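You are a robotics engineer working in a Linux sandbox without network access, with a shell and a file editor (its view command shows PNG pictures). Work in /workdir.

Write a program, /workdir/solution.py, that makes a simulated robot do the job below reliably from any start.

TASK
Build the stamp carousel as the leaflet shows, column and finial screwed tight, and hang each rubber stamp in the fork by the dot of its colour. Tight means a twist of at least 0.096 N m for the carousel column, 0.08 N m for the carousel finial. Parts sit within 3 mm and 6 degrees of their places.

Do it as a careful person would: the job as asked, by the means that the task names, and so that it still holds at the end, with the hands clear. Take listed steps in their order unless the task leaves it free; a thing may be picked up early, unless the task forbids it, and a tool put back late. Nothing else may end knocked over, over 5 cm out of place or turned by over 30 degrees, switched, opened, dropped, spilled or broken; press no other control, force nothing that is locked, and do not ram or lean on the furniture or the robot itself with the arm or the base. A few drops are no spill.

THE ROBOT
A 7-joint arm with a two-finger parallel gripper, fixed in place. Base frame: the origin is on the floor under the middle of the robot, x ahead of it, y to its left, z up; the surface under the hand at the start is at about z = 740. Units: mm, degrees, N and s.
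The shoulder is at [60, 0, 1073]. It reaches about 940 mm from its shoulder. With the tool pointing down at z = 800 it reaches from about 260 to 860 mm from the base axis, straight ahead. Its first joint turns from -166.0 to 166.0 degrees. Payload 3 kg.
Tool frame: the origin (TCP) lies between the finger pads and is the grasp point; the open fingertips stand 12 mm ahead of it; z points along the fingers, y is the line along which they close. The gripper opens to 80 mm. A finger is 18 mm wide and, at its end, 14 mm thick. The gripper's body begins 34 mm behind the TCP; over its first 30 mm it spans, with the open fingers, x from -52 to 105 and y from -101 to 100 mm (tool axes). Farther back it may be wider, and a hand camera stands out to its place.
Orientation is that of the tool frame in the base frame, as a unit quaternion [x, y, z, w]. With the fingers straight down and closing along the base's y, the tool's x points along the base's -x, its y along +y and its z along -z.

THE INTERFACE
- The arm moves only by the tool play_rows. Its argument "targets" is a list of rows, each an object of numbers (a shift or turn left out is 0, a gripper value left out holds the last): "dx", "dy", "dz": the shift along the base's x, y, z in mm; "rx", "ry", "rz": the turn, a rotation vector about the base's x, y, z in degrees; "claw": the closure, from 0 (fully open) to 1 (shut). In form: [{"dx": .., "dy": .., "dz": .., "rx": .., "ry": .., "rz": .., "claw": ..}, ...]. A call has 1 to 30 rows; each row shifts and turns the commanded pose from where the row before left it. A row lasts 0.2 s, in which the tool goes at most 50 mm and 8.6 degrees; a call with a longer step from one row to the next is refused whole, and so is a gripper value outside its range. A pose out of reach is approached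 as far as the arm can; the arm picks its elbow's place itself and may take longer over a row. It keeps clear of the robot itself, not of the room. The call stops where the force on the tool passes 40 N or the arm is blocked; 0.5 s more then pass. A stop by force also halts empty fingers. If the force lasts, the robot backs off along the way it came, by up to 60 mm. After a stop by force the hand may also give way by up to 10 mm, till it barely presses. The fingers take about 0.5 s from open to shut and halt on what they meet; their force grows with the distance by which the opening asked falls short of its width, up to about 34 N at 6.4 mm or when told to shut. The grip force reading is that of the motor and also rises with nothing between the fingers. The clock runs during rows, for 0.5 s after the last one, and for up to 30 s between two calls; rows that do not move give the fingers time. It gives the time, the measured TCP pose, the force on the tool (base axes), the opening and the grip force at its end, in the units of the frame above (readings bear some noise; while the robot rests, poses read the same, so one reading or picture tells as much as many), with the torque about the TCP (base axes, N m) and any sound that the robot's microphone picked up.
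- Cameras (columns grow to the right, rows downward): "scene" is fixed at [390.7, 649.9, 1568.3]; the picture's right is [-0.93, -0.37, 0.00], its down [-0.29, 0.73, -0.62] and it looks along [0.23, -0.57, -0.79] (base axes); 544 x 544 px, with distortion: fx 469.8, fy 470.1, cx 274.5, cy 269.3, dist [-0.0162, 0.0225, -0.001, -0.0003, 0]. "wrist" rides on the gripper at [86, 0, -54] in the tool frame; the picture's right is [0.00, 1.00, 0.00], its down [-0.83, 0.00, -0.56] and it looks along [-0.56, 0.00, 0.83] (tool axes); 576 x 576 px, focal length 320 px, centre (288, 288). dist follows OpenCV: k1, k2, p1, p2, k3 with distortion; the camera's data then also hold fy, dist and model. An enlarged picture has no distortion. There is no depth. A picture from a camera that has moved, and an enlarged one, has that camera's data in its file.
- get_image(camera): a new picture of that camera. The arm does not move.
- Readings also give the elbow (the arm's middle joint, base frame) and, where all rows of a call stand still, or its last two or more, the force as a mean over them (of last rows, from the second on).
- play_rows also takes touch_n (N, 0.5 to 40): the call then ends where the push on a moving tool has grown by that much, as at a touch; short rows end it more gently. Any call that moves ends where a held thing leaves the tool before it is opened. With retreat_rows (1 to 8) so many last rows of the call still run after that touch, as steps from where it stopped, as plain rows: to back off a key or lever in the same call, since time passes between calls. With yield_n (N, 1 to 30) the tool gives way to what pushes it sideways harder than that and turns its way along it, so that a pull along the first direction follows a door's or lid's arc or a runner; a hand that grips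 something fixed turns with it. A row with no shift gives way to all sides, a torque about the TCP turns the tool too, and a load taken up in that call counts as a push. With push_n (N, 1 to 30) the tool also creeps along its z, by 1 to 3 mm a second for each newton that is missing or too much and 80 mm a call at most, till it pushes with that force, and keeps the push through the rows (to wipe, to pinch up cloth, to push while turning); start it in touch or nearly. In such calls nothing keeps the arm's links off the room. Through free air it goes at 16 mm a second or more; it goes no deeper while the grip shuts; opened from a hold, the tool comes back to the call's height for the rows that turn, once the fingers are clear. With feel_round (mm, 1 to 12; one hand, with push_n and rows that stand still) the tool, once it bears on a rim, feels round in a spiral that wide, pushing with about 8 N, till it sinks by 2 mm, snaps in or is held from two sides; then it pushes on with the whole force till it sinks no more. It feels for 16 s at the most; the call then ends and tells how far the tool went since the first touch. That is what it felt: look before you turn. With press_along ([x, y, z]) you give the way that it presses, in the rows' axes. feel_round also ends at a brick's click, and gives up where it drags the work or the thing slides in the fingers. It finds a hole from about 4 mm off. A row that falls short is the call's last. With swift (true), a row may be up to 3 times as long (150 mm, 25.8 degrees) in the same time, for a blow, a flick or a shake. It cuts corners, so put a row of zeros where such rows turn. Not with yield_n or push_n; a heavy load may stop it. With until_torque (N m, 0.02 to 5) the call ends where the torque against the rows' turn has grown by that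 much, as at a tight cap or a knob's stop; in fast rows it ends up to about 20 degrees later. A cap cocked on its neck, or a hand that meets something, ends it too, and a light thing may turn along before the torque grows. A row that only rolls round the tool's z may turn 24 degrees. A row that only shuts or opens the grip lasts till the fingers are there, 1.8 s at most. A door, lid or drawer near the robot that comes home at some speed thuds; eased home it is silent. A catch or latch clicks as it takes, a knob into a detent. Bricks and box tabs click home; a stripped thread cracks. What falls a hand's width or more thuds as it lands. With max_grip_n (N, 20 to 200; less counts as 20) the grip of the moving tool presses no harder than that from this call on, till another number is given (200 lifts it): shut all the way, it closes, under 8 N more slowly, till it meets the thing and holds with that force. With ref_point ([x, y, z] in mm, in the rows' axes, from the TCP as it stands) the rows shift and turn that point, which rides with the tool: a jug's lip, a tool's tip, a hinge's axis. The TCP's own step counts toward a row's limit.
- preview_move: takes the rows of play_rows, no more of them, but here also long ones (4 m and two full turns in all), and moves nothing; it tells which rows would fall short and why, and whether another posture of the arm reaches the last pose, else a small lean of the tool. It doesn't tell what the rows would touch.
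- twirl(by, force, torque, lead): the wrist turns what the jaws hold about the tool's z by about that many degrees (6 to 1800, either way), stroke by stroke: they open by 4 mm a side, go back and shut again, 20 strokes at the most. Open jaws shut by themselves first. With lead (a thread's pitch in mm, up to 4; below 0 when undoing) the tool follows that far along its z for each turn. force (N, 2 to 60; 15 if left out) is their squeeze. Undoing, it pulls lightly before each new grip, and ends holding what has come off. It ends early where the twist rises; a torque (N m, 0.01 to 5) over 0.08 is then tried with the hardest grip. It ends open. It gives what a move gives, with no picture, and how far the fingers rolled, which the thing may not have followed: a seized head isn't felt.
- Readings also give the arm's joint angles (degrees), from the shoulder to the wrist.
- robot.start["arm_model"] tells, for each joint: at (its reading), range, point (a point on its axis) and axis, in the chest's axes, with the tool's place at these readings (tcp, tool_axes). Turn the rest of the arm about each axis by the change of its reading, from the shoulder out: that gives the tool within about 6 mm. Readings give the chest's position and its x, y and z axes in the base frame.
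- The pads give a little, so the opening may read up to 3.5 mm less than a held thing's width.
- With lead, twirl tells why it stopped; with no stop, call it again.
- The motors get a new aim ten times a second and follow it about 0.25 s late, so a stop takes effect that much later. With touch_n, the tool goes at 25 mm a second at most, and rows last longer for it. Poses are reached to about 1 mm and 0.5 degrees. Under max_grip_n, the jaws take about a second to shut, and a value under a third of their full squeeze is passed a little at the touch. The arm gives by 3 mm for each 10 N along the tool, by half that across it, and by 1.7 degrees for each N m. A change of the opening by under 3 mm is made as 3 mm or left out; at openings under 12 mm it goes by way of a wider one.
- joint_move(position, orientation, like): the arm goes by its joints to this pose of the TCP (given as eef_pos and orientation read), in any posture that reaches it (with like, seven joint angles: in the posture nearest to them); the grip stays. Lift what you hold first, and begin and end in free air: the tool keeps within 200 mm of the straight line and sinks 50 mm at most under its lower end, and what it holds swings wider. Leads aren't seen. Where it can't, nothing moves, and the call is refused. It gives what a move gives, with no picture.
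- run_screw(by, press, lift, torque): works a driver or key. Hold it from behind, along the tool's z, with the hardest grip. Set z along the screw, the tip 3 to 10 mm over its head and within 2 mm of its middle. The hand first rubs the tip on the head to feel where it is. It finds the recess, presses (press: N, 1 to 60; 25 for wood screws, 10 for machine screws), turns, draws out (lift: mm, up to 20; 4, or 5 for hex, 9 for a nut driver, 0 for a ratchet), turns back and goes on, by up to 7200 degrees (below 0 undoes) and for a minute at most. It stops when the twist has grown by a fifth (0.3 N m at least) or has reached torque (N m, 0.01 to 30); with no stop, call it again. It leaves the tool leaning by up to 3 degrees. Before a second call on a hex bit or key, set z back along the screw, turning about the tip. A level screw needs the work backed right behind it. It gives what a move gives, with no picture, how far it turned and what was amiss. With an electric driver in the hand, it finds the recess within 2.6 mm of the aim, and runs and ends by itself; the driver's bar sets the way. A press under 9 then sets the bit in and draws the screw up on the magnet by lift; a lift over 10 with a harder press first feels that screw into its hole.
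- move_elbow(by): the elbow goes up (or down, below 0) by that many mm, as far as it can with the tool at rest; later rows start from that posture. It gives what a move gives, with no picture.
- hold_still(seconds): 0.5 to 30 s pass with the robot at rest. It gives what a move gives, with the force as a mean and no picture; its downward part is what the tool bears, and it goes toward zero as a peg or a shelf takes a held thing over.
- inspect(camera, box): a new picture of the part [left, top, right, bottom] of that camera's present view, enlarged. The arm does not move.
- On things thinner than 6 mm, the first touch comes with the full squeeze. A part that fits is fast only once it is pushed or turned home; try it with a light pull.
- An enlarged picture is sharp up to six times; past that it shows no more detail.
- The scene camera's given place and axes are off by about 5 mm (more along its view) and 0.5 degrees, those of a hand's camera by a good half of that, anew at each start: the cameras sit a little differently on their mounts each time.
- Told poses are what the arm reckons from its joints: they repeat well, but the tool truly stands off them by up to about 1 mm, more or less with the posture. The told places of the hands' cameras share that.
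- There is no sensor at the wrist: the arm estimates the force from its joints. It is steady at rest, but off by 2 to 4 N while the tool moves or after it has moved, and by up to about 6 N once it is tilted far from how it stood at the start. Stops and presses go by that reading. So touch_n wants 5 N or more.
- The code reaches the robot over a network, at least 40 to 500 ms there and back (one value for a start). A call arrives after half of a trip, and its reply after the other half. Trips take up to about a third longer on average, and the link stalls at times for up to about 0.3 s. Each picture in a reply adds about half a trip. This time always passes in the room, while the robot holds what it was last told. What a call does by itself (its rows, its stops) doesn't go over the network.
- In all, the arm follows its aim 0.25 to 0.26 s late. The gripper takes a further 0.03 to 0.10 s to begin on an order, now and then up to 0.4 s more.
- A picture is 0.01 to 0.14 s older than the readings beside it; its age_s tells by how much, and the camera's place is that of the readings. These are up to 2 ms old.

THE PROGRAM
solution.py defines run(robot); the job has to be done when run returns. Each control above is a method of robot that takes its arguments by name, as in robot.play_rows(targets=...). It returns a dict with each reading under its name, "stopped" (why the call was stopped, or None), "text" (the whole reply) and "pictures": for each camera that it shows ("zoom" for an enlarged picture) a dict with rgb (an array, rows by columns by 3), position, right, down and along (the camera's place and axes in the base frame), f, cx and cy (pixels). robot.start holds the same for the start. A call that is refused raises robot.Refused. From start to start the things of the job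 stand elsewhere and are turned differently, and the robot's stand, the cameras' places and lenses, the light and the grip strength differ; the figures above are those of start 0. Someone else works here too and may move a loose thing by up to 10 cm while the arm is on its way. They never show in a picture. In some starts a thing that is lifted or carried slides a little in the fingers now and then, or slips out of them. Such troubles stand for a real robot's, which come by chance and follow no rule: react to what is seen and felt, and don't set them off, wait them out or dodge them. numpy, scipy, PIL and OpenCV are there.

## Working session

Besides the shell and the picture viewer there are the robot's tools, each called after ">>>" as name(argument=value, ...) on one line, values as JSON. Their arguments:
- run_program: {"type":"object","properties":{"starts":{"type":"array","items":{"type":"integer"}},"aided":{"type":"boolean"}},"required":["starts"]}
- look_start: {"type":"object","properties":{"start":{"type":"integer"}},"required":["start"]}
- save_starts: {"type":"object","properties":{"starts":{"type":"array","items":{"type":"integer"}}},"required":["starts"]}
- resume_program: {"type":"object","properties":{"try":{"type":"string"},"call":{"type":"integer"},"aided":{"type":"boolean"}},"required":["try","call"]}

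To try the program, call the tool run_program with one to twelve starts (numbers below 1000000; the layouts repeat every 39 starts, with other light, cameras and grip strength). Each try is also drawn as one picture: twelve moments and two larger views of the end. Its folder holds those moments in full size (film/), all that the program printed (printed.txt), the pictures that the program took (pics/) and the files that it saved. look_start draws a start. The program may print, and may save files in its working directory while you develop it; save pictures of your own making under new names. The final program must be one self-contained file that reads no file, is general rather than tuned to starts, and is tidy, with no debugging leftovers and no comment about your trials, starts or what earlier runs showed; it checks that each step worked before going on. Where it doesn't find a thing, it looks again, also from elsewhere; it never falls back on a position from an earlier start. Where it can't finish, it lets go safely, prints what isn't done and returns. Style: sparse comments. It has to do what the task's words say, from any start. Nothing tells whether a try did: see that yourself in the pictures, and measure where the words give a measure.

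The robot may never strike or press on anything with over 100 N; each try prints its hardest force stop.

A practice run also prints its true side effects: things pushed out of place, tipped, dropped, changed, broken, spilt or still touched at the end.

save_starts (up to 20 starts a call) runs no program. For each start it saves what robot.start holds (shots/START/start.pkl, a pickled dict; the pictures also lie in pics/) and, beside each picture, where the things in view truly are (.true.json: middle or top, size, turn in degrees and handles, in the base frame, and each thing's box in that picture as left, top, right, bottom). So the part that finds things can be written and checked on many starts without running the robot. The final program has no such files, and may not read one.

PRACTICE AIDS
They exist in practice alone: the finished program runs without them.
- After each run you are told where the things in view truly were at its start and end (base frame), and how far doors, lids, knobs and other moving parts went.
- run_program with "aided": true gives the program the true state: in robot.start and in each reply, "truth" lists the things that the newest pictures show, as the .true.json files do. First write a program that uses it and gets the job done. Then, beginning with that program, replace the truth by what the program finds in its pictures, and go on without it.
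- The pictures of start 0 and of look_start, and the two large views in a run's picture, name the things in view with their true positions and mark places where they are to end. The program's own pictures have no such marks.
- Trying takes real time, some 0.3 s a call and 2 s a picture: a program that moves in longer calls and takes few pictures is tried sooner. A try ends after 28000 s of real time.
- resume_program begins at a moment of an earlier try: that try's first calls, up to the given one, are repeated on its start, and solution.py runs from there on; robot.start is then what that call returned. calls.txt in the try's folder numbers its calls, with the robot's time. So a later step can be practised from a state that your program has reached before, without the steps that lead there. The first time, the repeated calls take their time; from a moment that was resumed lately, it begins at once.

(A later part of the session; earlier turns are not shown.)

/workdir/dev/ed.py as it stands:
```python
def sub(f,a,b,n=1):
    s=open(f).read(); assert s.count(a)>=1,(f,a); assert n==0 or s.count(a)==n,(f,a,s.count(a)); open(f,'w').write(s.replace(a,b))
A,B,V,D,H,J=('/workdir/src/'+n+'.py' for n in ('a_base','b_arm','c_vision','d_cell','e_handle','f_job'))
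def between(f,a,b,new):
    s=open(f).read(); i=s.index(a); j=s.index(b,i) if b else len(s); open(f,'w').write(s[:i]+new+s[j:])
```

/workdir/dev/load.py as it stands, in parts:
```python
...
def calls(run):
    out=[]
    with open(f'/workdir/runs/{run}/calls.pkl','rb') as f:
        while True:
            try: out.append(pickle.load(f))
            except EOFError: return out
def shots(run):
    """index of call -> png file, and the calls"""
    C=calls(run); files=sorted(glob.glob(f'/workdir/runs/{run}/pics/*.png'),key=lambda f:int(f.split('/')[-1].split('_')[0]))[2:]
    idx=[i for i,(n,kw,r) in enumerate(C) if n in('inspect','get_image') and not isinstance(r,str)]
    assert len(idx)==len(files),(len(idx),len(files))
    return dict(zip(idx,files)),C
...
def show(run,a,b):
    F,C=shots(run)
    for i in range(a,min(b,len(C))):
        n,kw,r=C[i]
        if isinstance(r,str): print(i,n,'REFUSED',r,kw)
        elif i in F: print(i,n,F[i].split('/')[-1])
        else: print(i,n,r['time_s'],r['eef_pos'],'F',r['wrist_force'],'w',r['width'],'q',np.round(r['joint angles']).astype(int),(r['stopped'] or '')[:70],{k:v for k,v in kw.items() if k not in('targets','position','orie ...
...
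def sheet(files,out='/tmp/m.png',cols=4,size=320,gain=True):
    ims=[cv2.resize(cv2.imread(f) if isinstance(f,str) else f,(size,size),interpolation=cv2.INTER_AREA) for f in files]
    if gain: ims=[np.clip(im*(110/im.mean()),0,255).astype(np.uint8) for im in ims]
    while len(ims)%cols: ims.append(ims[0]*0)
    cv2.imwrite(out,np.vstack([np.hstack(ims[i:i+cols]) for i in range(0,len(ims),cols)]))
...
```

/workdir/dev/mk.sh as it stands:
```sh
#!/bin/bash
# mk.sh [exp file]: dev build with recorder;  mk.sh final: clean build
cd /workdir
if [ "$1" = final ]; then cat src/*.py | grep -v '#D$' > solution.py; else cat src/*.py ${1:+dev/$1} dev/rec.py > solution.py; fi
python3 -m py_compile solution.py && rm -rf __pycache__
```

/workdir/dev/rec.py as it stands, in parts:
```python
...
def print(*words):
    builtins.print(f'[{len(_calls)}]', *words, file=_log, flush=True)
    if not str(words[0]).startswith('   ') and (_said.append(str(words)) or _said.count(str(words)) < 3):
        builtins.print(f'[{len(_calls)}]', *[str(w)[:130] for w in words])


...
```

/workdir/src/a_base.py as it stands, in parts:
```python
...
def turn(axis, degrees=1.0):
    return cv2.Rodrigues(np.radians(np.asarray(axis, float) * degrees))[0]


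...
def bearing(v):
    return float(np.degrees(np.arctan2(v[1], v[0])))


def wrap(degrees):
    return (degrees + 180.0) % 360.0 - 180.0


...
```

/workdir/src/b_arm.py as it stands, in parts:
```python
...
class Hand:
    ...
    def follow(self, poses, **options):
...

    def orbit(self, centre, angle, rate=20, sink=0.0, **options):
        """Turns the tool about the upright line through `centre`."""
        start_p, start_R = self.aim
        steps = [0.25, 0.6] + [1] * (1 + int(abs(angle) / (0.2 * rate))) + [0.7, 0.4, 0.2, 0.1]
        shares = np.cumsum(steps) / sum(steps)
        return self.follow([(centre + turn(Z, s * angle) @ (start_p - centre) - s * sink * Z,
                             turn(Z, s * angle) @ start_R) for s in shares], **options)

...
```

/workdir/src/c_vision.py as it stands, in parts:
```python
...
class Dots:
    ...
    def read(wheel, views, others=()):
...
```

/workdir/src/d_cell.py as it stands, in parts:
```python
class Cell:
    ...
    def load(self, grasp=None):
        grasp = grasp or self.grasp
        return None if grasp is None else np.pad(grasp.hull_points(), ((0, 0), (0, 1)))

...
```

```bash
cd /workdir; python3 - <<'E'
exec(open('/workdir/dev/ed.py').read())
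sub(B,"rate=20, sink=0.0, **options","rate=8")
sub(B,"""        return self.follow([(centre + turn(Z, s * angle) @ (start_p - centre) - s * sink * Z,
                             turn(Z, s * angle) @ start_R) for s in shares], **options)""","""        turns = [turn(Z, share * angle) for share in np.cumsum(steps) / sum(steps)]
        return self.follow([(centre + R @ (start_p - centre), R @ start_R) for R in turns])""")
sub(B,"""[0.7, 0.4, 0.2, 0.1]
        shares = np.cumsum(steps) / sum(steps)
""","""[0.7, 0.4, 0.2]
""")
E
dev/mk.sh inj.py
```

```text
(no output)
```

>>> run_program(starts=[6,7,8,10,37,38], aided=true)

```text
start 6: the program ran to its end; ended at 2357 s after 1323 calls; force stops 0; side effects: none; picture: runs/019_start6/film.png
truly, at the start (base frame, mm): carousel wheel middle [771.0, 468.0, 755.0], turned 33.0 degrees; brass collar middle [527.0, 123.0, 744.0], turned 59.0 degrees; red rubber stamp middle [619.0, -152.0, 776.0], turned -132.0 degrees; orange rubber stamp middle [855.0, -8.0, 776.0], turned 35.0 degrees; yellow rubber stamp middle [635.0, 39.0, 776.0], turned 100.0 degrees; green rubber stamp middle [578.0, -14.0, 776.0], turned -102.0 degrees; blue rubber stamp middle [818.0, 81.0, 776.0], turned 102.0 degrees; purple rubber stamp middle [784.0, -107.0, 776.0], turned -78.0 degrees; pink rubber stamp middle [507.0, -184.0, 776.0], turned 73.0 degrees; brown rubber stamp middle [622.0, -260.0, 776.0], turned 74.0 degrees; black rubber stamp middle [688.0, -170.0, 776.0], turned -92.0 degrees; white rubber stamp middle [483.0, 26.0, 776.0], turned -17.0 degrees; carousel column middle [569.0, 253.0, 757.0], turned 4.0 degrees; carousel finial middle [580.0, 490.0, 755.0], turned -21.0 degrees; carousel foot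 middle [710.0, 150.0, 761.0], turned -90.0 degrees
truly, at the end (base frame, mm): carousel wheel middle [711.0, 150.0, 883.0], turned -43.0 degrees; brass collar middle [711.0, 150.0, 903.0], turned -71.0 degrees; red rubber stamp middle [656.0, 91.0, 861.0], turned -42.0 degrees; orange rubber stamp middle [701.0, 69.0, 861.0], turned -7.0 degrees; yellow rubber stamp middle [751.0, 78.0, 861.0], turned 30.0 degrees; green rubber stamp middle [786.0, 115.0, 861.0], turned 65.0 degrees; blue rubber stamp middle [792.0, 165.0, 861.0], turned 100.0 degrees; purple rubber stamp middle [769.0, 210.0, 861.0], turned 137.0 degrees; pink rubber stamp middle [722.0, 231.0, 861.0], turned 170.0 degrees; brown rubber stamp middle [673.0, 222.0, 861.0], turned -144.0 degrees; black rubber stamp middle [637.0, 184.0, 861.0], turned -115.0 degrees; white rubber stamp middle [632.0, 134.0, 861.0], turned -79.0 degrees; carousel column middle [711.0, 150.0, 843.0], turned 144.0 degrees; carousel finial middle [711.0, 150.0, 923.0], turned 7.0 degrees; carousel foot middle [711.0, 150.0, 761.0], turned -79.0 degrees
[354] DROP finial [704. 196. 946.] r 47
[355] Trying again: the finial slipped out of the fingers
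[596] DROP yellow stamp [410. 194. 900.] r 304
[597] Trying again: the yellow stamp slipped out of the fingers
[647] DROP yellow stamp [641.  96. 898.] r 88
[649] Trying again: the yellow stamp slipped out of the fingers
[695] DROP red stamp [624. 168. 896.] r 88
[697] Trying again: the red stamp slipped out of the fingers
[913] DROP blue stamp [546. 154. 902.] r 164
[914] Trying again: the blue stamp slipped out of the fingers
[1071] DROP blue stamp [461. 123. 902.] r 282
[1072] Trying again: the blue stamp slipped out of the fingers
[1319] The carousel is built and all stamps hang.
[1320] V col 843/0 whe 883/0 col 903/0 fin 923/0
[1320] V r 80.6..83.5 z 861..861 yaw -2..8 tilt 0 forks 6.5 5.5 9.5 8.5 7.5 4.5 3.5 2.5 1.5 0.5
[1320] cpu 87 calls 1320

start 7: the program ran to its end; ended at 2824 s after 1711 calls; force stops 6, the hardest at 67 N; side effects: none; picture: runs/019_start7/film.png
truly, at the start (base frame, mm): carousel wheel middle [651.0, 523.0, 755.0], turned -82.0 degrees; brass collar middle [453.0, 89.0, 744.0], turned -113.0 degrees; red rubber stamp middle [512.0, -112.0, 776.0], turned -139.0 degrees; orange rubber stamp middle [615.0, -93.0, 776.0], turned -85.0 degrees; yellow rubber stamp middle [465.0, 16.0, 776.0], turned -123.0 degrees; green rubber stamp middle [563.0, -67.0, 776.0], turned 91.0 degrees; blue rubber stamp middle [642.0, -11.0, 776.0], turned -168.0 degrees; purple rubber stamp middle [733.0, 57.0, 776.0], turned -31.0 degrees; pink rubber stamp middle [415.0, -175.0, 776.0], turned 106.0 degrees; brown rubber stamp middle [681.0, -216.0, 776.0], turned 97.0 degrees; black rubber stamp middle [692.0, -157.0, 776.0], turned -169.0 degrees; white rubber stamp middle [534.0, 6.0, 776.0], turned -163.0 degrees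; carousel column middle [459.0, 294.0, 757.0], turned 25.0 degrees; carousel finial middle [320.0, 330.0, 755.0], turned -148.0 degrees; carousel foot middle [610.0, 200.0, 761.0], turned -90.0 degrees
truly, at the end (base frame, mm): carousel wheel middle [611.0, 200.0, 883.0], turned -32.0 degrees; brass collar middle [611.0, 200.0, 903.0], turned 98.0 degrees; red rubber stamp middle [569.0, 131.0, 861.0], turned -30.0 degrees; orange rubber stamp middle [618.0, 118.0, 861.0], turned 6.0 degrees; yellow rubber stamp middle [665.0, 137.0, 861.0], turned 42.0 degrees; green rubber stamp middle [692.0, 181.0, 861.0], turned 77.0 degrees; blue rubber stamp middle [688.0, 233.0, 861.0], turned 113.0 degrees; purple rubber stamp middle [654.0, 270.0, 861.0], turned 149.0 degrees; pink rubber stamp middle [605.0, 281.0, 861.0], turned -176.0 degrees; brown rubber stamp middle [558.0, 262.0, 861.0], turned -140.0 degrees; black rubber stamp middle [532.0, 219.0, 861.0], turned -104.0 degrees; white rubber stamp middle [536.0, 169.0, 861.0], turned -68.0 degrees; carousel finial middle [610.0, 200.0, 923.0], turned -114.0 degrees; carousel foot middle [610.0, 200.0, 761.0], turned -90.0 degrees
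[64] SOUND heard thud
[64] Trying again: the column slipped out of the fingers
[97] DROP column [440. 504. 902.] r 348
[98] Trying again: the column slipped out of the fingers
[133] DROP column [466. 475. 956.] r 311
[455] DROP white stamp [525.  43. 899.] r 179
[456] Trying again: the white stamp slipped out of the fingers
[475] Trying again: the white stamp cannot be got at
[550] DROP green stamp [564. -67. 878.] r 271
[551] Trying again: the green stamp slipped out of the fingers
[597] Trying again: a move was cut short: stopped in row 4: the force on the tool passed its limit at 52 N (the readings are from after the stop); the
[617] Trying again: a move was cut short: stopped in row 4: the force on the tool passed its limit at 55 N (the readings are from after the stop); the
[637] Trying again: a move was cut short: stopped in row 4: the force on the tool passed its limit at 60 N (the readings are from after the stop); the
[657] Trying again: a move was cut short: stopped in row 4: the force on the tool passed its limit at 45 N (the readings are from after the stop); the
[677] Trying again: a move was cut short: stopped in row 4: the force on the tool passed its limit at 67 N (the readings are from after the stop); the
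[736] DROP orange stamp [497. 107. 896.] r 147
[737] Trying again: the orange stamp slipped out of the fingers
[766] Trying again: the fingers did not close on the orange stamp
[786] Trying again: a move was cut short: stopped in row 6: the force on the tool passed its limit at 40 N (the readings are from after the stop); the
[809] Trying again: the fingers did not close on the orange stamp
[959] Trying again: the yellow stamp is not well seated
[1031] DROP green stamp [529. 135. 899.] r 104
[1033] Trying again: the green stamp slipped out of the fingers
[1048] Trying again: the green stamp is not in its fork
[1243] Trying again: the purple stamp slipped out of the fingers
[1455] SOUND heard thud
[1455] Trying again: the brown stamp slipped out of the fingers
[1519] Trying again: the brown stamp slipped out of the fingers
[1707] The carousel is built and all stamps hang.
[1708] V col 844/0 whe 883/1 col 903/1 fin 923/0
[1708] V r 80.2..84.7 z 861..861 yaw -1..1 tilt 0 forks 6.5 5.5 9.5 8.5 7.5 4.5 3.5 2.5 1.5 0.5
[1708] cpu 134 calls 1708

start 8: the program ran to its end; ended at 2002 s after 1051 calls; force stops 0; side effects: none; picture: runs/019_start8/film.png
truly, at the start (base frame, mm): carousel wheel middle [719.0, 550.0, 755.0], turned -85.0 degrees; brass collar middle [457.0, 606.0, 744.0], turned 157.0 degrees; red rubber stamp middle [556.0, -136.0, 776.0], turned -127.0 degrees; orange rubber stamp middle [629.0, -15.0, 776.0], turned -103.0 degrees; yellow rubber stamp middle [493.0, 58.0, 776.0], turned 171.0 degrees; green rubber stamp middle [523.0, -36.0, 776.0], turned -154.0 degrees; blue rubber stamp middle [719.0, 90.0, 776.0], turned -1.0 degrees; purple rubber stamp middle [618.0, 47.0, 776.0], turned 142.0 degrees; pink rubber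 stamp middle [467.0, -50.0, 776.0], turned -94.0 degrees; brown rubber stamp middle [443.0, -155.0, 776.0], turned 169.0 degrees; black rubber stamp middle [730.0, -19.0, 776.0], turned 133.0 degrees; white rubber stamp middle [428.0, 33.0, 776.0], turned -60.0 degrees; carousel column middle [483.0, 219.0, 757.0], turned 95.0 degrees; carousel finial middle [394.0, 366.0, 755.0], turned -62.0 degrees; carousel foot middle [610.0, 200.0, 761.0], turned -90.0 degrees
truly, at the end (base frame, mm): carousel wheel middle [610.0, 202.0, 883.0], turned 56.0 degrees; brass collar middle [609.0, 202.0, 903.0], turned 87.0 degrees; red rubber stamp middle [679.0, 156.0, 861.0], turned 58.0 degrees; orange rubber stamp middle [693.0, 205.0, 861.0], turned 93.0 degrees; yellow rubber stamp middle [675.0, 254.0, 861.0], turned 129.0 degrees; green rubber stamp middle [633.0, 281.0, 861.0], turned -165.0 degrees; blue rubber stamp middle [582.0, 279.0, 861.0], turned -160.0 degrees; purple rubber stamp middle [542.0, 247.0, 861.0], turned -124.0 degrees; pink rubber stamp middle [528.0, 199.0, 861.0], turned -88.0 degrees; brown rubber stamp middle [546.0, 151.0, 861.0], turned -52.0 degrees; black rubber stamp middle [588.0, 123.0, 861.0], turned -15.0 degrees; white rubber stamp middle [638.0, 124.0, 861.0], turned 21.0 degrees; carousel column middle [609.0, 201.0, 843.0], turned -1.0 degrees; carousel finial middle [609.0, 201.0, 923.0], turned 99.0 degrees; carousel foot middle [609.0, 201.0, 761.0], turned -91.0 degrees
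[100] DROP column [341. 533. 834.] r 429
[101] Trying again: the column slipped out of the fingers
[211] DROP wheel [718. 549. 838.] r 364
[212] Trying again: the wheel slipped out of the fingers
[245] DROP wheel [ 719.  546. 1050.] r 363
[246] Trying again: the wheel slipped out of the fingers
[461] Trying again: the black stamp slipped out of the fingers
[536] Trying again: the white stamp slipped out of the fingers
[582] DROP white stamp [529. 199. 887.] r 81
[584] Trying again: the white stamp slipped out of the fingers
[754] DROP green stamp [536. 153. 897.] r 88
[756] Trying again: the green stamp slipped out of the fingers
[922] DROP purple stamp [524. 188. 896.] r 87
[924] Trying again: the purple stamp slipped out of the fingers
[1044] The carousel is built and all stamps hang.
[1045] V col 843/0 whe 883/1 col 903/1 fin 923/0
[1045] V r 80.4..84.6 z 861..861 yaw -0..32 tilt 0 forks 6.5 5.5 9.5 8.5 7.5 4.5 3.5 2.5 1.5 0.5
[1045] cpu 71 calls 1045

start 10: the program ran to its end; ended at 2671 s after 1417 calls; force stops 0; side effects: none; picture: runs/019_start10/film.png
truly, at the start (base frame, mm): carousel wheel middle [683.0, 552.0, 755.0], turned 176.0 degrees; brass collar middle [409.0, 325.0, 744.0], turned -59.0 degrees; red rubber stamp middle [657.0, -36.0, 776.0], turned 171.0 degrees; orange rubber stamp middle [634.0, -105.0, 776.0], turned -8.0 degrees; yellow rubber stamp middle [410.0, 86.0, 776.0], turned -108.0 degrees; green rubber stamp middle [553.0, 48.0, 776.0], turned 7.0 degrees; blue rubber stamp middle [725.0, 142.0, 776.0], turned 152.0 degrees; purple rubber stamp middle [626.0, 97.0, 776.0], turned -36.0 degrees; pink rubber stamp middle [375.0, -100.0, 776.0], turned -161.0 degrees; brown rubber stamp middle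 [466.0, -96.0, 776.0], turned -59.0 degrees; black rubber stamp middle [543.0, -184.0, 776.0], turned 99.0 degrees; white rubber stamp middle [494.0, 42.0, 776.0], turned -49.0 degrees; carousel column middle [494.0, 382.0, 757.0], turned -88.0 degrees; carousel finial middle [415.0, 506.0, 755.0], turned -9.0 degrees
truly, at the end (base frame, mm): carousel wheel middle [611.0, 200.0, 883.0], turned -37.0 degrees; brass collar middle [611.0, 200.0, 903.0], turned 146.0 degrees; red rubber stamp middle [562.0, 134.0, 861.0], turned -38.0 degrees; orange rubber stamp middle [611.0, 119.0, 861.0], turned -13.0 degrees; yellow rubber stamp middle [658.0, 134.0, 861.0], turned 35.0 degrees; green rubber stamp middle [689.0, 174.0, 861.0], turned 72.0 degrees; blue rubber stamp middle [690.0, 224.0, 861.0], turned 108.0 degrees; purple rubber stamp middle [661.0, 266.0, 861.0], turned 140.0 degrees; pink rubber stamp middle [613.0, 284.0, 861.0], turned 178.0 degrees; brown rubber stamp middle [564.0, 267.0, 861.0], turned -146.0 degrees; black rubber stamp middle [533.0, 227.0, 861.0], turned -110.0 degrees; white rubber stamp middle [534.0, 175.0, 861.0], turned -72.0 degrees; carousel column middle [611.0, 200.0, 843.0], turned -44.0 degrees; carousel finial middle [611.0, 200.0, 923.0], turned -47.0 degrees
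[65] DROP column [594. 244. 952.] r 47
[66] Trying again: the column slipped out of the fingers
[215] DROP blue stamp [496. 200. 904.] r 114
[216] Trying again: the blue stamp slipped out of the fingers
[596] DROP black stamp [ 484. -135.  929.] r 358
[597] Trying again: the black stamp slipped out of the fingers
[639] SOUND heard thud
[639] Trying again: the black stamp slipped out of the fingers
[720] DROP black stamp [552. 136. 896.] r 86
[782] DROP brown stamp [574. 120. 895.] r 87
[784] Trying again: the brown stamp slipped out of the fingers
[1057] DROP green stamp [553.  48. 899.] r 344
[1058] Trying again: the green stamp slipped out of the fingers
[1241] Trying again: the green stamp slipped out of the fingers
[1413] The carousel is built and all stamps hang.
[1414] V col 843/0 whe 883/0 col 903/0 fin 923/0
[1414] V r 81.0..84.0 z 861..861 yaw -13..1 tilt 0 forks 6.5 5.5 9.5 8.5 7.5 4.5 3.5 2.5 1.5 0.5
[1414] cpu 106 calls 1414

start 37: the program ran to its end; ended at 1752 s after 838 calls; force stops 0; side effects: none; picture: runs/019_start37/film.png
truly, at the start (base frame, mm): carousel wheel middle [207.0, 836.0, 755.0], turned -48.0 degrees; brass collar middle [211.0, 545.0, 744.0], turned -122.0 degrees; red rubber stamp middle [560.0, 411.0, 776.0], turned -135.0 degrees; orange rubber stamp middle [585.0, 612.0, 776.0], turned -72.0 degrees; yellow rubber stamp middle [308.0, 498.0, 776.0], turned -142.0 degrees; green rubber stamp middle [500.0, 571.0, 776.0], turned 66.0 degrees; blue rubber stamp middle [404.0, 447.0, 776.0], turned 142.0 degrees; purple rubber stamp middle [558.0, 485.0, 776.0], turned -27.0 degrees; pink rubber stamp middle [394.0, 272.0, 776.0], turned 102.0 degrees; brown rubber stamp middle [635.0, 317.0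, 776.0], turned -31.0 degrees; black rubber stamp middle [628.0, 463.0, 776.0], turned -72.0 degrees; white rubber stamp middle [413.0, 337.0, 776.0], turned -67.0 degrees; carousel column middle [105.0, 651.0, 757.0], turned -176.0 degrees; carousel finial middle [32.0, 684.0, 755.0], turned 40.0 degrees; carousel foot middle [360.0, 644.0, 761.0], turned -45.0 degrees
truly, at the end (base frame, mm): carousel wheel middle [360.0, 644.0, 883.0], turned -71.0 degrees; brass collar middle [360.0, 644.0, 903.0], turned 19.0 degrees; red rubber stamp middle [283.0, 617.0, 861.0], turned -72.0 degrees; orange rubber stamp middle [341.0, 560.0, 751.0], turned -72.0 degrees; yellow rubber stamp middle [332.0, 460.0, 751.0], turned -144.0 degrees; green rubber stamp middle [500.0, 571.0, 776.0], turned 66.0 degrees; blue rubber stamp middle [404.0, 447.0, 776.0], turned 142.0 degrees; purple rubber stamp middle [558.0, 485.0, 776.0], turned -27.0 degrees; pink rubber stamp middle [394.0, 272.0, 776.0], turned 102.0 degrees; brown rubber stamp middle [635.0, 317.0, 776.0], turned -31.0 degrees; black rubber stamp middle [310.0, 709.0, 861.0], turned -143.0 degrees; white rubber stamp middle [282.0, 667.0, 861.0], turned -107.0 degrees; carousel column middle [360.0, 643.0, 843.0], turned 32.0 degrees; carousel finial middle [360.0, 643.0, 923.0], turned 84.0 degrees; carousel foot middle [360.0, 643.0, 761.0], turned -45.0 degrees; carousel leaflet middle [649.0, 787.0, 873.0], turned -35.0 degrees
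[65] DROP column [285. 657. 961.] r 77
[66] Trying again: the column slipped out of the fingers
[139] DROP column [127. 621. 953.] r 235
[140] Trying again: the column slipped out of the fingers
[173] DROP column [139. 616. 960.] r 224
[204] DROP column [141. 617. 833.] r 221
[386] Trying again: the collar slipped out of the fingers
[420] DROP collar [195. 490. 862.] r 225
[421] Trying again: the collar slipped out of the fingers
[614] DROP white stamp [372. 454. 900.] r 189
[615] Trying again: the white stamp slipped out of the fingers
[809] Trying again: a move was cut short: it fell short
[813] Trying again: a move was cut short: it fell short
[813] Trying again: the stand cannot be looked at
[813] Trying again: the stand cannot be looked at
[814] Trying again: no clear way leads to the pose
[815] Trying again: no clear way leads to the pose
[834] Not done: blue stamp, brown stamp, green stamp, orange stamp, pink stamp, purple stamp, yellow stamp
[835] V col 843/0 whe 883/1 col 903/1 fin 923/0
[835] V r 81.3..426.5 z 751..861 yaw -135..129 tilt 86 forks 6.5 5.5 9.2 9.1 7.5 0.6 9.6 0.9 9.8 1.2
[835] cpu 232 calls 835

start 38: the program ran to its end; ended at 29546 s after 15748 calls; force stops 1, the hardest at 40 N; side effects: carousel orange on the floor; picture: runs/019_start38/film.png
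truly, at the start (base frame, mm): carousel wheel middle [313.0, 783.0, 755.0], turned -58.0 degrees; brass collar middle [494.0, 716.0, 744.0], turned 147.0 degrees; red rubber stamp middle [705.0, 259.0, 776.0], turned -67.0 degrees; orange rubber stamp middle [689.0, 497.0, 776.0], turned -15.0 degrees; yellow rubber stamp middle [621.0, 470.0, 776.0], turned 106.0 degrees; green rubber stamp middle [577.0, 269.0, 776.0], turned -42.0 degrees; blue rubber stamp middle [679.0, 401.0, 776.0], turned 103.0 degrees; purple rubber stamp middle [625.0, 311.0, 776.0], turned -79.0 degrees; pink rubber stamp middle [527.0, 112.0, 776.0], turned 4.0 degrees; brown rubber stamp middle [662.0, 175.0, 776.0], turned -26.0 degrees; black rubber stamp middle [766.0, 350.0, 776.0], turned 24.0 degrees; white rubber stamp middle [438.0, 232.0, 776.0], turned -152.0 degrees; carousel column middle [358.0, 412.0, 757.0], turned 55.0 degrees; carousel finial middle [200.0, 538.0, 755.0], turned 147.0 degrees; carousel foot middle [502.0, 502.0, 761.0], turned -45.0 degrees
truly, at the end (base frame, mm): carousel wheel middle [114.0, 692.0, 883.0], turned 161.0 degrees; brass collar middle [114.0, 692.0, 903.0], turned 66.0 degrees; red rubber stamp middle [559.0, 54.0, 751.0], turned -65.0 degrees; yellow rubber stamp middle [45.0, 743.0, 861.0], turned -37.0 degrees; green rubber stamp middle [587.0, 603.0, 751.0], turned 60.0 degrees; blue rubber stamp middle [88.0, 615.0, 861.0], turned -28.0 degrees; purple rubber stamp middle [26.0, 550.0, 756.0], turned -100.0 degrees; pink rubber stamp middle [521.0, 91.0, 756.0], turned 121.0 degrees; brown rubber stamp middle [181.0, 642.0, 861.0], turned 164.0 degrees; black rubber stamp middle [196.0, 690.0, 861.0], turned 89.0 degrees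; white rubber stamp middle [185.0, 741.0, 862.0], turned 160.0 degrees; carousel column middle [114.0, 692.0, 843.0], turned 77.0 degrees; carousel finial middle [114.0, 692.0, 923.0], turned -153.0 degrees
stamp slipped out of the fingers
[815] SOUND heard thud
[815] Trying again: the red stamp slipped out of the fingers
[889] DROP pink stamp [485. 164. 898.] r 400
[890] Trying again: the pink stamp slipped out of the fingers
[912] Trying again: the fingers did not close on the red stamp
[934] Trying again: the fingers did not close on the red stamp
[1013] Trying again: a move was cut short: it fell short
[1013] Trying again: the stand cannot be looked at
[1013] Trying again: the stand cannot be looked at
[1014] Trying again: no clear way leads to the pose
[1404] Trying again: the brown stamp slipped out of the fingers
[1714] Trying again: the pink stamp cannot be got at
[2023] Trying again: the pink stamp cannot be got at
[2052] Trying again: a move was cut short: it fell short
[3052] Trying again: the stand cannot be moved
[3070] Trying again: the stand cannot be moved
[3192] Trying again: the purple stamp is not in its fork
[5302] Trying again: the blue stamp is not in its fork
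[5385] Trying again: the blue stamp is not in its fork
[5460] Trying again: the fingers did not close on the blue stamp
[5482] Trying again: the fingers did not close on the blue stamp
[5577] Trying again: the green stamp is not in its fork
[5862] Trying again: the orange stamp is not to be seen
[5950] Trying again: the orange stamp is not to be seen
[6803] Trying again: the red stamp cannot be got at
[7132] Trying again: the red stamp cannot be got at
[8600] Trying again: the wheel is not where it was
[8624] Trying again: the white stamp is not in its fork
[9066] Trying again: the white stamp cannot be got at
[11731] Trying again: the blue stamp slipped out of the fingers
[12127] Trying again: the blue stamp cannot be got at
[12156] Trying again: the blue stamp slipped out of the fingers
[12691] Trying again: the blue stamp cannot be got at
[12907] Trying again: the green stamp is not in its fork
[12943] Trying again: the purple stamp is not in its fork
[13154] Trying again: the purple stamp is not to be seen
[13241] Trying again: the purple stamp is not to be seen
[15517] Trying again: the wheel is not where it was
[15578] Trying again: the black stamp is not in its fork
[15609] Trying again: the fingers did not close on the black stamp
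[15745] Not done: blue stamp, pink stamp, purple stamp, red stamp
[15746] V col 843/0 whe 883/0 col 903/0 fin 923/0
[15746] V r 81.3..777.9 z 11..862 yaw -100..133 tilt 98 forks 6.5 5.5 9.5 9.9 4.0 4.5 4.0 2.1 2.5 5.2
[15746] cpu 1498 calls 15746
```

```bash
cd /workdir; grep -n "brown stamp" runs/019_start6/log.txt | tail -12 | cut -c1-150; echo; grep "green stamp" runs/019_start8/log.txt | tail -14| cut -c1-150; echo;  grep "orange stamp" runs/019_start10/log.txt | tail -12| cut -c1-150
```

```text
228:[775]    refind brown stamp 0.94 0.93 [ 621.07 -259.95  740.04] [-0.2   0.28  0.  ]
229:[775]    label brown stamp 0.17 [-0.    0.44  0.9 ]
230:[779]    fetch brown stamp [ 621.07 -259.95  740.04] [ 0. -0.  1.] Grip(spin=-15, lean=0, slant=0)
231:[783]    refind brown stamp 0.96 0.66 [ 621.42 -260.07  740.04] [ 0.35 -0.12 -0.  ]
232:[787]    refind brown stamp 0.95 0.59 [ 621.42 -260.26  740.04] [-0.   -0.19 -0.  ]
233:[792]    grasp brown stamp 0 0.82 [-0.28  0.22  0.07] [-0.43  0.18  0.07]
235:[797]    grasp brown stamp 0 0.92 [ 0.09  0.62 -0.23] [-0.19 -0.57 -0.68]
237:[800]    grasp brown stamp 0 0.9 [-0.16  0.07  0.04] [-0.09 -0.36  0.65]
239:[805]    grasp brown stamp 0 0.87 [-0.25  0.01 -0.13] [0.1  0.21 0.25]
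241:[812]    hung brown stamp 0.87 0.58 [-0.29 -0.5  -0.52] [ 0.02 -0.18  0.25]
371:[1226]    review brown stamp 0.94 0.85 [ 0.06  0.31 -0.  ]
410:[1318]    review brown stamp 0.9 0.79 [0.51 0.19 0.  ]

[735]    label green stamp 1.2 [-0.22  0.37  0.9 ]
[739]    refind green stamp 0.97 0.58 [524.19 -36.32 740.37] [ 0.01 -0.14 -0.  ]
[744]    grasp green stamp 0 0.95 [-0.08 -0.07  0.19] [ 0.07 -0.1  -0.2 ]
[749]    grasp green stamp 0 0.88 [ 0.44 -0.66  0.12] [ 0.2   0.39 -0.12]
[752]    grasp green stamp 0 0.95 [ 0.22  0.28 -0.19] [-0.02  0.01 -0.18]
[754] DROP green stamp [536. 153. 897.] r 88
[756] Trying again: the green stamp slipped out of the fingers
[771]    hung green stamp 0.34 0.53 [-0.24  0.35  0.48] [ 3.24 -0.42 -1.06]
[771]    hung green stamp 0.69 0.57 [0.73 8.06 1.23] [  1.38  -0.07 -39.14]
[775]    refind green stamp 0.56 0.34 [537.63 146.91 827.08] [ 0.38  0.06 -0.  ]
[780]    grasp green stamp 0 0.61 [-0.55 -1.01  0.78] [ 0.72 -0.4  -1.35]
[780]    grasp green stamp 4 0.56 [ 3.43 -0.34  0.94] [ -0.78   4.58 -21.77]
[787]    hung green stamp 0.7 0.48 [ 0.55  0.23 -0.27] [-0.44  0.26  2.76]
[1043]    review green stamp 0.96 0.66 [ 0.31  1.44 -0.  ]

[502]    refind orange stamp 0.96 0.59 [ 633.69 -104.33  739.4 ] [0.06 0.24 0.  ]
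[506]    refind orange stamp 0.96 0.34 [ 633.89 -104.25  739.4 ] [ 0.2   0.08 -0.  ]
[511]    grasp orange stamp 0 0.81 [0.09 0.33 0.5 ] [-0.32  0.17 -0.33]
[516]    grasp orange stamp 0 0.89 [0.26 0.19 0.16] [ 0.14 -0.16 -0.04]
[519]    grasp orange stamp 0 0.92 [-0.09 -0.01 -0.44] [-0.01 -0.26 -0.58]
[524]    grasp orange stamp 0 0.94 [-0.69 -0.22  0.1 ] [-0.04 -0.74  0.54]
[531]    hung orange stamp 0.94 0.61 [ 0.49  0.15 -0.16] [-0.2  -0.02 -0.16]
[1359]    review orange stamp 0.94 0.68 [ 0.66 -0.41  0.  ]
[1364]    hung orange stamp 0.92 0.68 [ 0.66 -0.48 -0.25] [-0.21 -0.01 -0.72]
[1368]    refind orange stamp 0.95 0.51 [535.01 227.61 824.93] [ 0.12  0.01 -0.  ]
[1376]    grasp orange stamp 0 0.94 [-0.55  0.12  0.03] [-0.07 -0.88  0.41]
[1412]    review orange stamp 0.97 0.64 [-0.51 -0.43  0.  ]
```

```bash
cd /workdir; export OMP_NUM_THREADS=1
cat > dev/yaws.py <<'E'
import sys
exec(open('/workdir/dev/load.py').read())
run,colour=sys.argv[1:3]; C=calls(run); W=None; last=None
for i,(n,kw,r) in enumerate(C):
    if isinstance(r,str): continue
    T={x['name']:x for x in r.get('truth',[])}
    W=T.get('carousel wheel',W); x=T.get(colour+' rubber stamp')
    if x and W:
        d=np.array(x['centre'])-W['centre']; s=np.array([np.hypot(*d[:2]),x['centre'][2],wrap(x['yaw']-90-bearing(d)),x['tilt']])
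        if last is None or abs(s-last).max()>2.5: print(i,n,s.round(),'bearing',round(bearing(d))); last=s
        li=i
E
python3 dev/yaws.py 019_start6 brown | tail -5; python3 dev/yaws.py 019_start10 orange | tail -5;  python3 dev/yaws.py 019_start8 green | tail -5; sed -n '/^\[1226\]/,$p' runs/019_start6/log.txt | grep -v "review\|  wheel" | cut -c1-150 | head -30;  sed -n '/^\[1359\]/,$p' runs/019_start10/log.txt | cut -c1-150 | head -32
```

```text
801 play_rows [114. 871.  -1.   1.] bearing -149
802 play_rows [ 87. 870.  -1.   1.] bearing -149
806 play_rows [ 82. 866.   0.   1.] bearing -113
807 play_rows [ 82. 862.   0.   1.] bearing -113
947 play_rows [ 82. 861.   8.   0.] bearing -41
526 play_rows [ 82. 861.  -0.   1.] bearing -178
1370 play_rows [ 81. 870.   0.   0.] bearing 160
1371 play_rows [ 88. 870.  -0.   0.] bearing 160
1377 play_rows [ 82. 866.   0.   1.] bearing -90
1378 play_rows [ 81. 861. -13.   1.] bearing -90
777 play_rows [ 91. 871.  -4.   5.] bearing -143
778 play_rows [ 89. 870.  31.   5.] bearing -142
781 play_rows [ 83. 866.  31.   5.] bearing -142
782 play_rows [ 83. 862.  31.   5.] bearing -142
783 play_rows [ 82. 861.  30.   0.] bearing -142
[1226]    == yellow stamp at 2223.3
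[1231]    hung yellow stamp 0.5 0.83 [0.32 0.22 0.55] [-0.53 -0.28 -3.44]
[1231]    hung yellow stamp 0.91 0.59 [ 0.71  3.83 -0.06] [-0.13  0.08 -6.22]
[1235]    refind yellow stamp 0.95 0.34 [626.32 138.25 825.25] [-0.3  -0.11 -0.  ]
[1240]    grasp yellow stamp 0 0.94 [-0.96  0.16  0.49] [ 0.15 -0.6  -0.02]
[1247]    hung yellow stamp 0.83 0.58 [-0.3   0.2  -0.29] [0.01 0.06 0.34]
[1247]    == white stamp at 2251.4
[1251]    hung orange stamp 0.89 0.68 [ 0.5   0.78 -0.33] [-0.09 -0.01 -0.23]
[1255]    refind orange stamp 0.93 0.55 [638.82 189.02 825.1 ] [-0.08  0.28 -0.  ]
[1263]    grasp orange stamp 0 0.93 [-1.03  0.2   0.  ] [ 0.31 -0.86  0.23]
[1272]    hung white stamp 0.41 0.79 [ 0.58 -0.35 -0.19] [ 0.46 -0.96  1.53]
[1272]    hung white stamp 0.78 0.62 [0.76 2.55 0.17] [-0.3   0.12 -8.05]
[1276]    refind white stamp 0.7 0.43 [628.26 134.69 825.74] [-0.2  0.2 -0. ]
[1281]    grasp white stamp 0 0.81 [-1.02  0.61  0.52] [-0.18 -0.95  0.01]
[1288]    hung white stamp 0.77 0.58 [-0.16  0.01  0.2 ] [-0.24 -0.03 -0.04]
[1288]    == black stamp at 2312.3
[1292]    hung black stamp 0.42 0.91 [0.37 0.37 0.73] [-0.24  0.76 -3.57]
[1292]    hung black stamp 0.82 0.71 [ 0.66  2.37 -0.59] [ 0.14 -0.13  3.15]
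[1296]    refind black stamp 0.85 0.72 [635.87 186.16 824.74] [ 0.58 -0.22  0.  ]
[1301]    grasp black stamp 0 0.85 [-0.01 -0.17 -0.43] [ 0.06 -0.78 -0.06]
[1308]    hung black stamp 0.82 0.69 [-0.53 -0.16 -0.51] [ 0.05 -0.13  0.12]
[1319] The carousel is built and all stamps hang.
[1320] V col 843/0 whe 883/0 col 903/0 fin 923/0
[1320] V r 80.6..83.5 z 861..861 yaw -2..8 tilt 0 forks 6.5 5.5 9.5 8.5 7.5 4.5 3.5 2.5 1.5 0.5
[1320]    radii [80.6  81.44 82.37 81.61 80.66 81.41 81.74 83.45 82.38 82.76] [-0.45 -0.32  0.95  0.04  0.99  8.18 -2.27  1.03 -0.49  0.02]
[1320] cpu 87 calls 1320
[1359]    wheel 0.96 [-0.18 -0.27  0.03] [ 0.01 -0.08 -0.02] [-0.  0.  1.]
[1359]    review white stamp 0.86 0.76 [0.73 3.69 0.01]
[1359]    review black stamp 0.89 0.85 [0.72 2.25 0.  ]
[1359]    review yellow stamp 0.95 0.7 [ 0.51 -0.56  0.  ]
[1359]    review orange stamp 0.94 0.68 [ 0.66 -0.41  0.  ]
[1359]    review red stamp 0.96 0.66 [0.73 2.14 0.01]
[1359]    review brown stamp 0.91 0.83 [-0.05  1.11 -0.  ]
[1359]    review pink stamp 0.88 0.88 [-0.63  1.35 -0.  ]
[1359]    review purple stamp 0.91 0.65 [-0.43 -0.19  0.  ]
[1359]    review blue stamp 0.96 0.44 [-0.11 -0.3   0.  ]
[1359]    review green stamp 0.93 0.63 [ 0.15 -0.16  0.  ]
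[1359]    == white stamp at 2573.1
[1364]    wheel 0.87 [0.07 0.27 0.3 ] [0.06 0.08 0.05] [0. 0. 1.]
[1364]    hung orange stamp 0.92 0.68 [ 0.66 -0.48 -0.25] [-0.21 -0.01 -0.72]
[1368]    refind orange stamp 0.95 0.51 [535.01 227.61 824.93] [ 0.12  0.01 -0.  ]
[1376]    grasp orange stamp 0 0.94 [-0.55  0.12  0.03] [-0.07 -0.88  0.41]
[1385]    wheel 0.86 [ 0.18  0.19 -0.29] [-0.01  0.05 -0.27] [-0. -0.  1.]
[1385]    hung white stamp 0.62 0.74 [0.77 1.91 1.04] [-0.45 -0.28  0.64]
[1389]    refind white stamp 0.69 0.45 [531.08 175.08 825.92] [-0.59 -0.84 -0.  ]
[1394]    grasp white stamp 0 0.88 [-1.03  0.14  0.28] [ 0.36 -1.12  0.24]
[1401]    wheel 0.88 [ 0.02 -0.25  0.04] [-0.   -0.01 -0.36] [-0. -0.  1.]
[1401]    hung white stamp 0.89 0.58 [-0.66 -0.28 -0.04] [-0.22  0.05  0.33]
[1412]    wheel 0.97 [ 0.05 -0.18  0.15] [-0.12  0.12 -0.12] [0. 0. 1.]
[1412]    review white stamp 0.89 0.7 [-0.89 -0.34 -0.  ]
[1412]    review black stamp 0.9 0.88 [ 0.31  1.05 -0.  ]
[1412]    review yellow stamp 0.97 0.63 [-0.37 -0.35  0.  ]
[1412]    review orange stamp 0.97 0.64 [-0.51 -0.43  0.  ]
[1412]    review red stamp 0.96 0.75 [ 0.37  0.64 -0.  ]
[1412]    review brown stamp 0.91 0.8 [0.37 0.85 0.  ]
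[1412]    review pink stamp 0.94 0.88 [0.28 2.24 0.  ]
[1412]    review purple stamp 0.92 0.74 [0.33 1.36 0.  ]
[1412]    review blue stamp 0.95 0.61 [0.01 1.22 0.  ]
```

```bash
cd /workdir; export OMP_NUM_THREADS=1; python3 - <<'E'
exec(open('/workdir/dev/load.py').read())
F,C=shots('019_start8')
sheet([F[k] for k in (749,752,771,780,787)]+[F[k] for k in F if 1034<k<=1043],cols=4,size=380)
E
python3 - <<'E'
exec(open('/workdir/dev/load.py').read())
show('019_start6',932,950)
E
sed -n '/^\[913\]/,/^\[1000\]/p' runs/019_start6/log.txt | cut -c1-160 | head -20
```

```text
932 hold_still 1772.8 [526.9, 148.0, 1030.1] F [0.7, -0.5, -1.2] w 79.8 q [ 23  -4  -3 129  -7  60 -49]  {'seconds': 0.5}
933 get_image 992_wrist.png
934 joint_move 1785.8 [711.1, 149.9, 986.8] F [1.0, -1.5, -0.7] w 79.8 q [14 25 -1 96  1 59 75]  {}
935 hold_still 1787.0 [710.9, 150.0, 987.1] F [0.7, -1.5, -0.8] w 79.8 q [14 25 -1 96  1 59 75]  {'seconds': 0.5}
936 inspect 995_zoom.png
937 joint_move 1791.0 [710.4, 149.6, 987.5] F [1.1, -1.5, -1.2] w 79.8 q [ 11  25   2  96  -1  59 -44]  {}
938 hold_still 1792.1 [710.4, 149.6, 987.4] F [1.2, -1.4, -1.0] w 79.8 q [ 11  25   2  96  -1  59 -44]  {'seconds': 0.5}
939 inspect 998_zoom.png
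940 joint_move 1796.1 [710.1, 149.7, 987.3] F [3.0, 0.5, -0.5] w 79.8 q [  12   25    1   97   -1   58 -165]  {}
941 hold_still 1797.3 [710.1, 149.7, 987.1] F [2.8, 0.3, -0.5] w 79.8 q [  12   25    1   97   -1   58 -164]  {'seconds': 0.5}
942 inspect 1001_zoom.png
943 play_rows 1799.0 [710.1, 149.7, 987.1] F [3.1, 0.4, -0.5] w 42.8 q [  12   25    1   97   -1   58 -164]  {}
944 joint_move 1803.8 [710.2, 150.3, 966.8] F [2.2, -1.2, -0.7] w 42.8 q [14 26 -2 98  1 56  0]  {}
945 play_rows 1806.4 [710.5, 149.9, 921.5] F [2.0, -0.3, 0.7] w 42.8 q [14 30 -1 99  1 51  0]  {'touch_n': 12}
946 play_rows 1807.5 [710.5, 150.0, 921.6] F [2.1, -0.3, 0.7] w 24.1 q [14 30 -1 99  1 51  0]  {}
947 play_rows 1812.8 [742.9, 198.3, 950.4] F [1.4, 0.0, -0.3] w 0.0 q [17 35 -1 86  0 58  3] stopped in row 22: the held thing left the tool; the commanded pose is {}
948 hold_still 1814.0 [742.2, 198.1, 950.1] F [3.0, -0.1, 0.6] w 0.0 q [17 35 -1 86  0 58  3]  {'seconds': 0.5}
949 play_rows 1815.1 [742.1, 198.1, 949.3] F [1.1, -1.6, 0.4] w 42.6 q [17 35 -1 86  0 58  3]  {}
[913]    refused joint_move injected
[913] DROP blue stamp [546. 154. 902.] r 164
[914] Trying again: the blue stamp slipped out of the fingers
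[924]    look wheel 0.96 [710.42 149.9  867.77] [ 0.42 -0.1  -0.36] [-0. -0.  1.]
[933]    propped blue stamp 0.71 0.67 0.86 [550.21 164.56 760.25] [ 0.15 -0.98 -0.14] 0.7
[933]    propped blue stamp 0.69 -0.12 0 [549.44 164.48 756.69] [ 0.18 -0.98 -0.11] 0.7
[933]    propped blue stamp 0.69 0.66 0.89 [550.9  164.65 753.55] [ 0.14 -0.99 -0.04] 0.7
[933]    propped blue stamp 0.63 -0.12 0 [551.32 164.73 753.59] [ 0.12 -0.99  0.01] 0.7
[933]    locate blue stamp [548.58 163.36 758.83] [ 0.19 -0.97 -0.15]
[933]    fetch blue stamp [548.58 163.36 758.83] [ 0.19 -0.97 -0.15] None
[933]    relay blue stamp None
[942]    look wheel 0.96 [710.36 149.94 867.92] [-0.05  0.04  0.15] [-0. -0.  1.]
[947]    stand moved [30.   51.96  0.  ] [32.54 48.36 28.76] [ 1.4  0.  -0.3] 0.0 stopped in row 22: the held thing left the tool; the commanded pose is now the
[960]    look wheel 0.92 [734.07 194.75 868.02] [-8.13 -3.35  0.1 ] [-0. -0.  1.]
[963]    fetch blue stamp [548.58 163.36 758.83] [ 0.19 -0.97 -0.15] None
[963]    relay blue stamp None
[963]    relay green stamp Grip(spin=0, lean=0, slant=0)
[967]    refind green stamp 0.96 0.71 [578.23 -14.27 740.04] [-0.04 -0.2  -0.  ]
[967]    label green stamp 0.81 [-0.    0.44  0.9 ]
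[971]    refind green stamp 0.96 0.53 [578.12 -14.32 740.04] [-0.11 -0.04 -0.  ]
```

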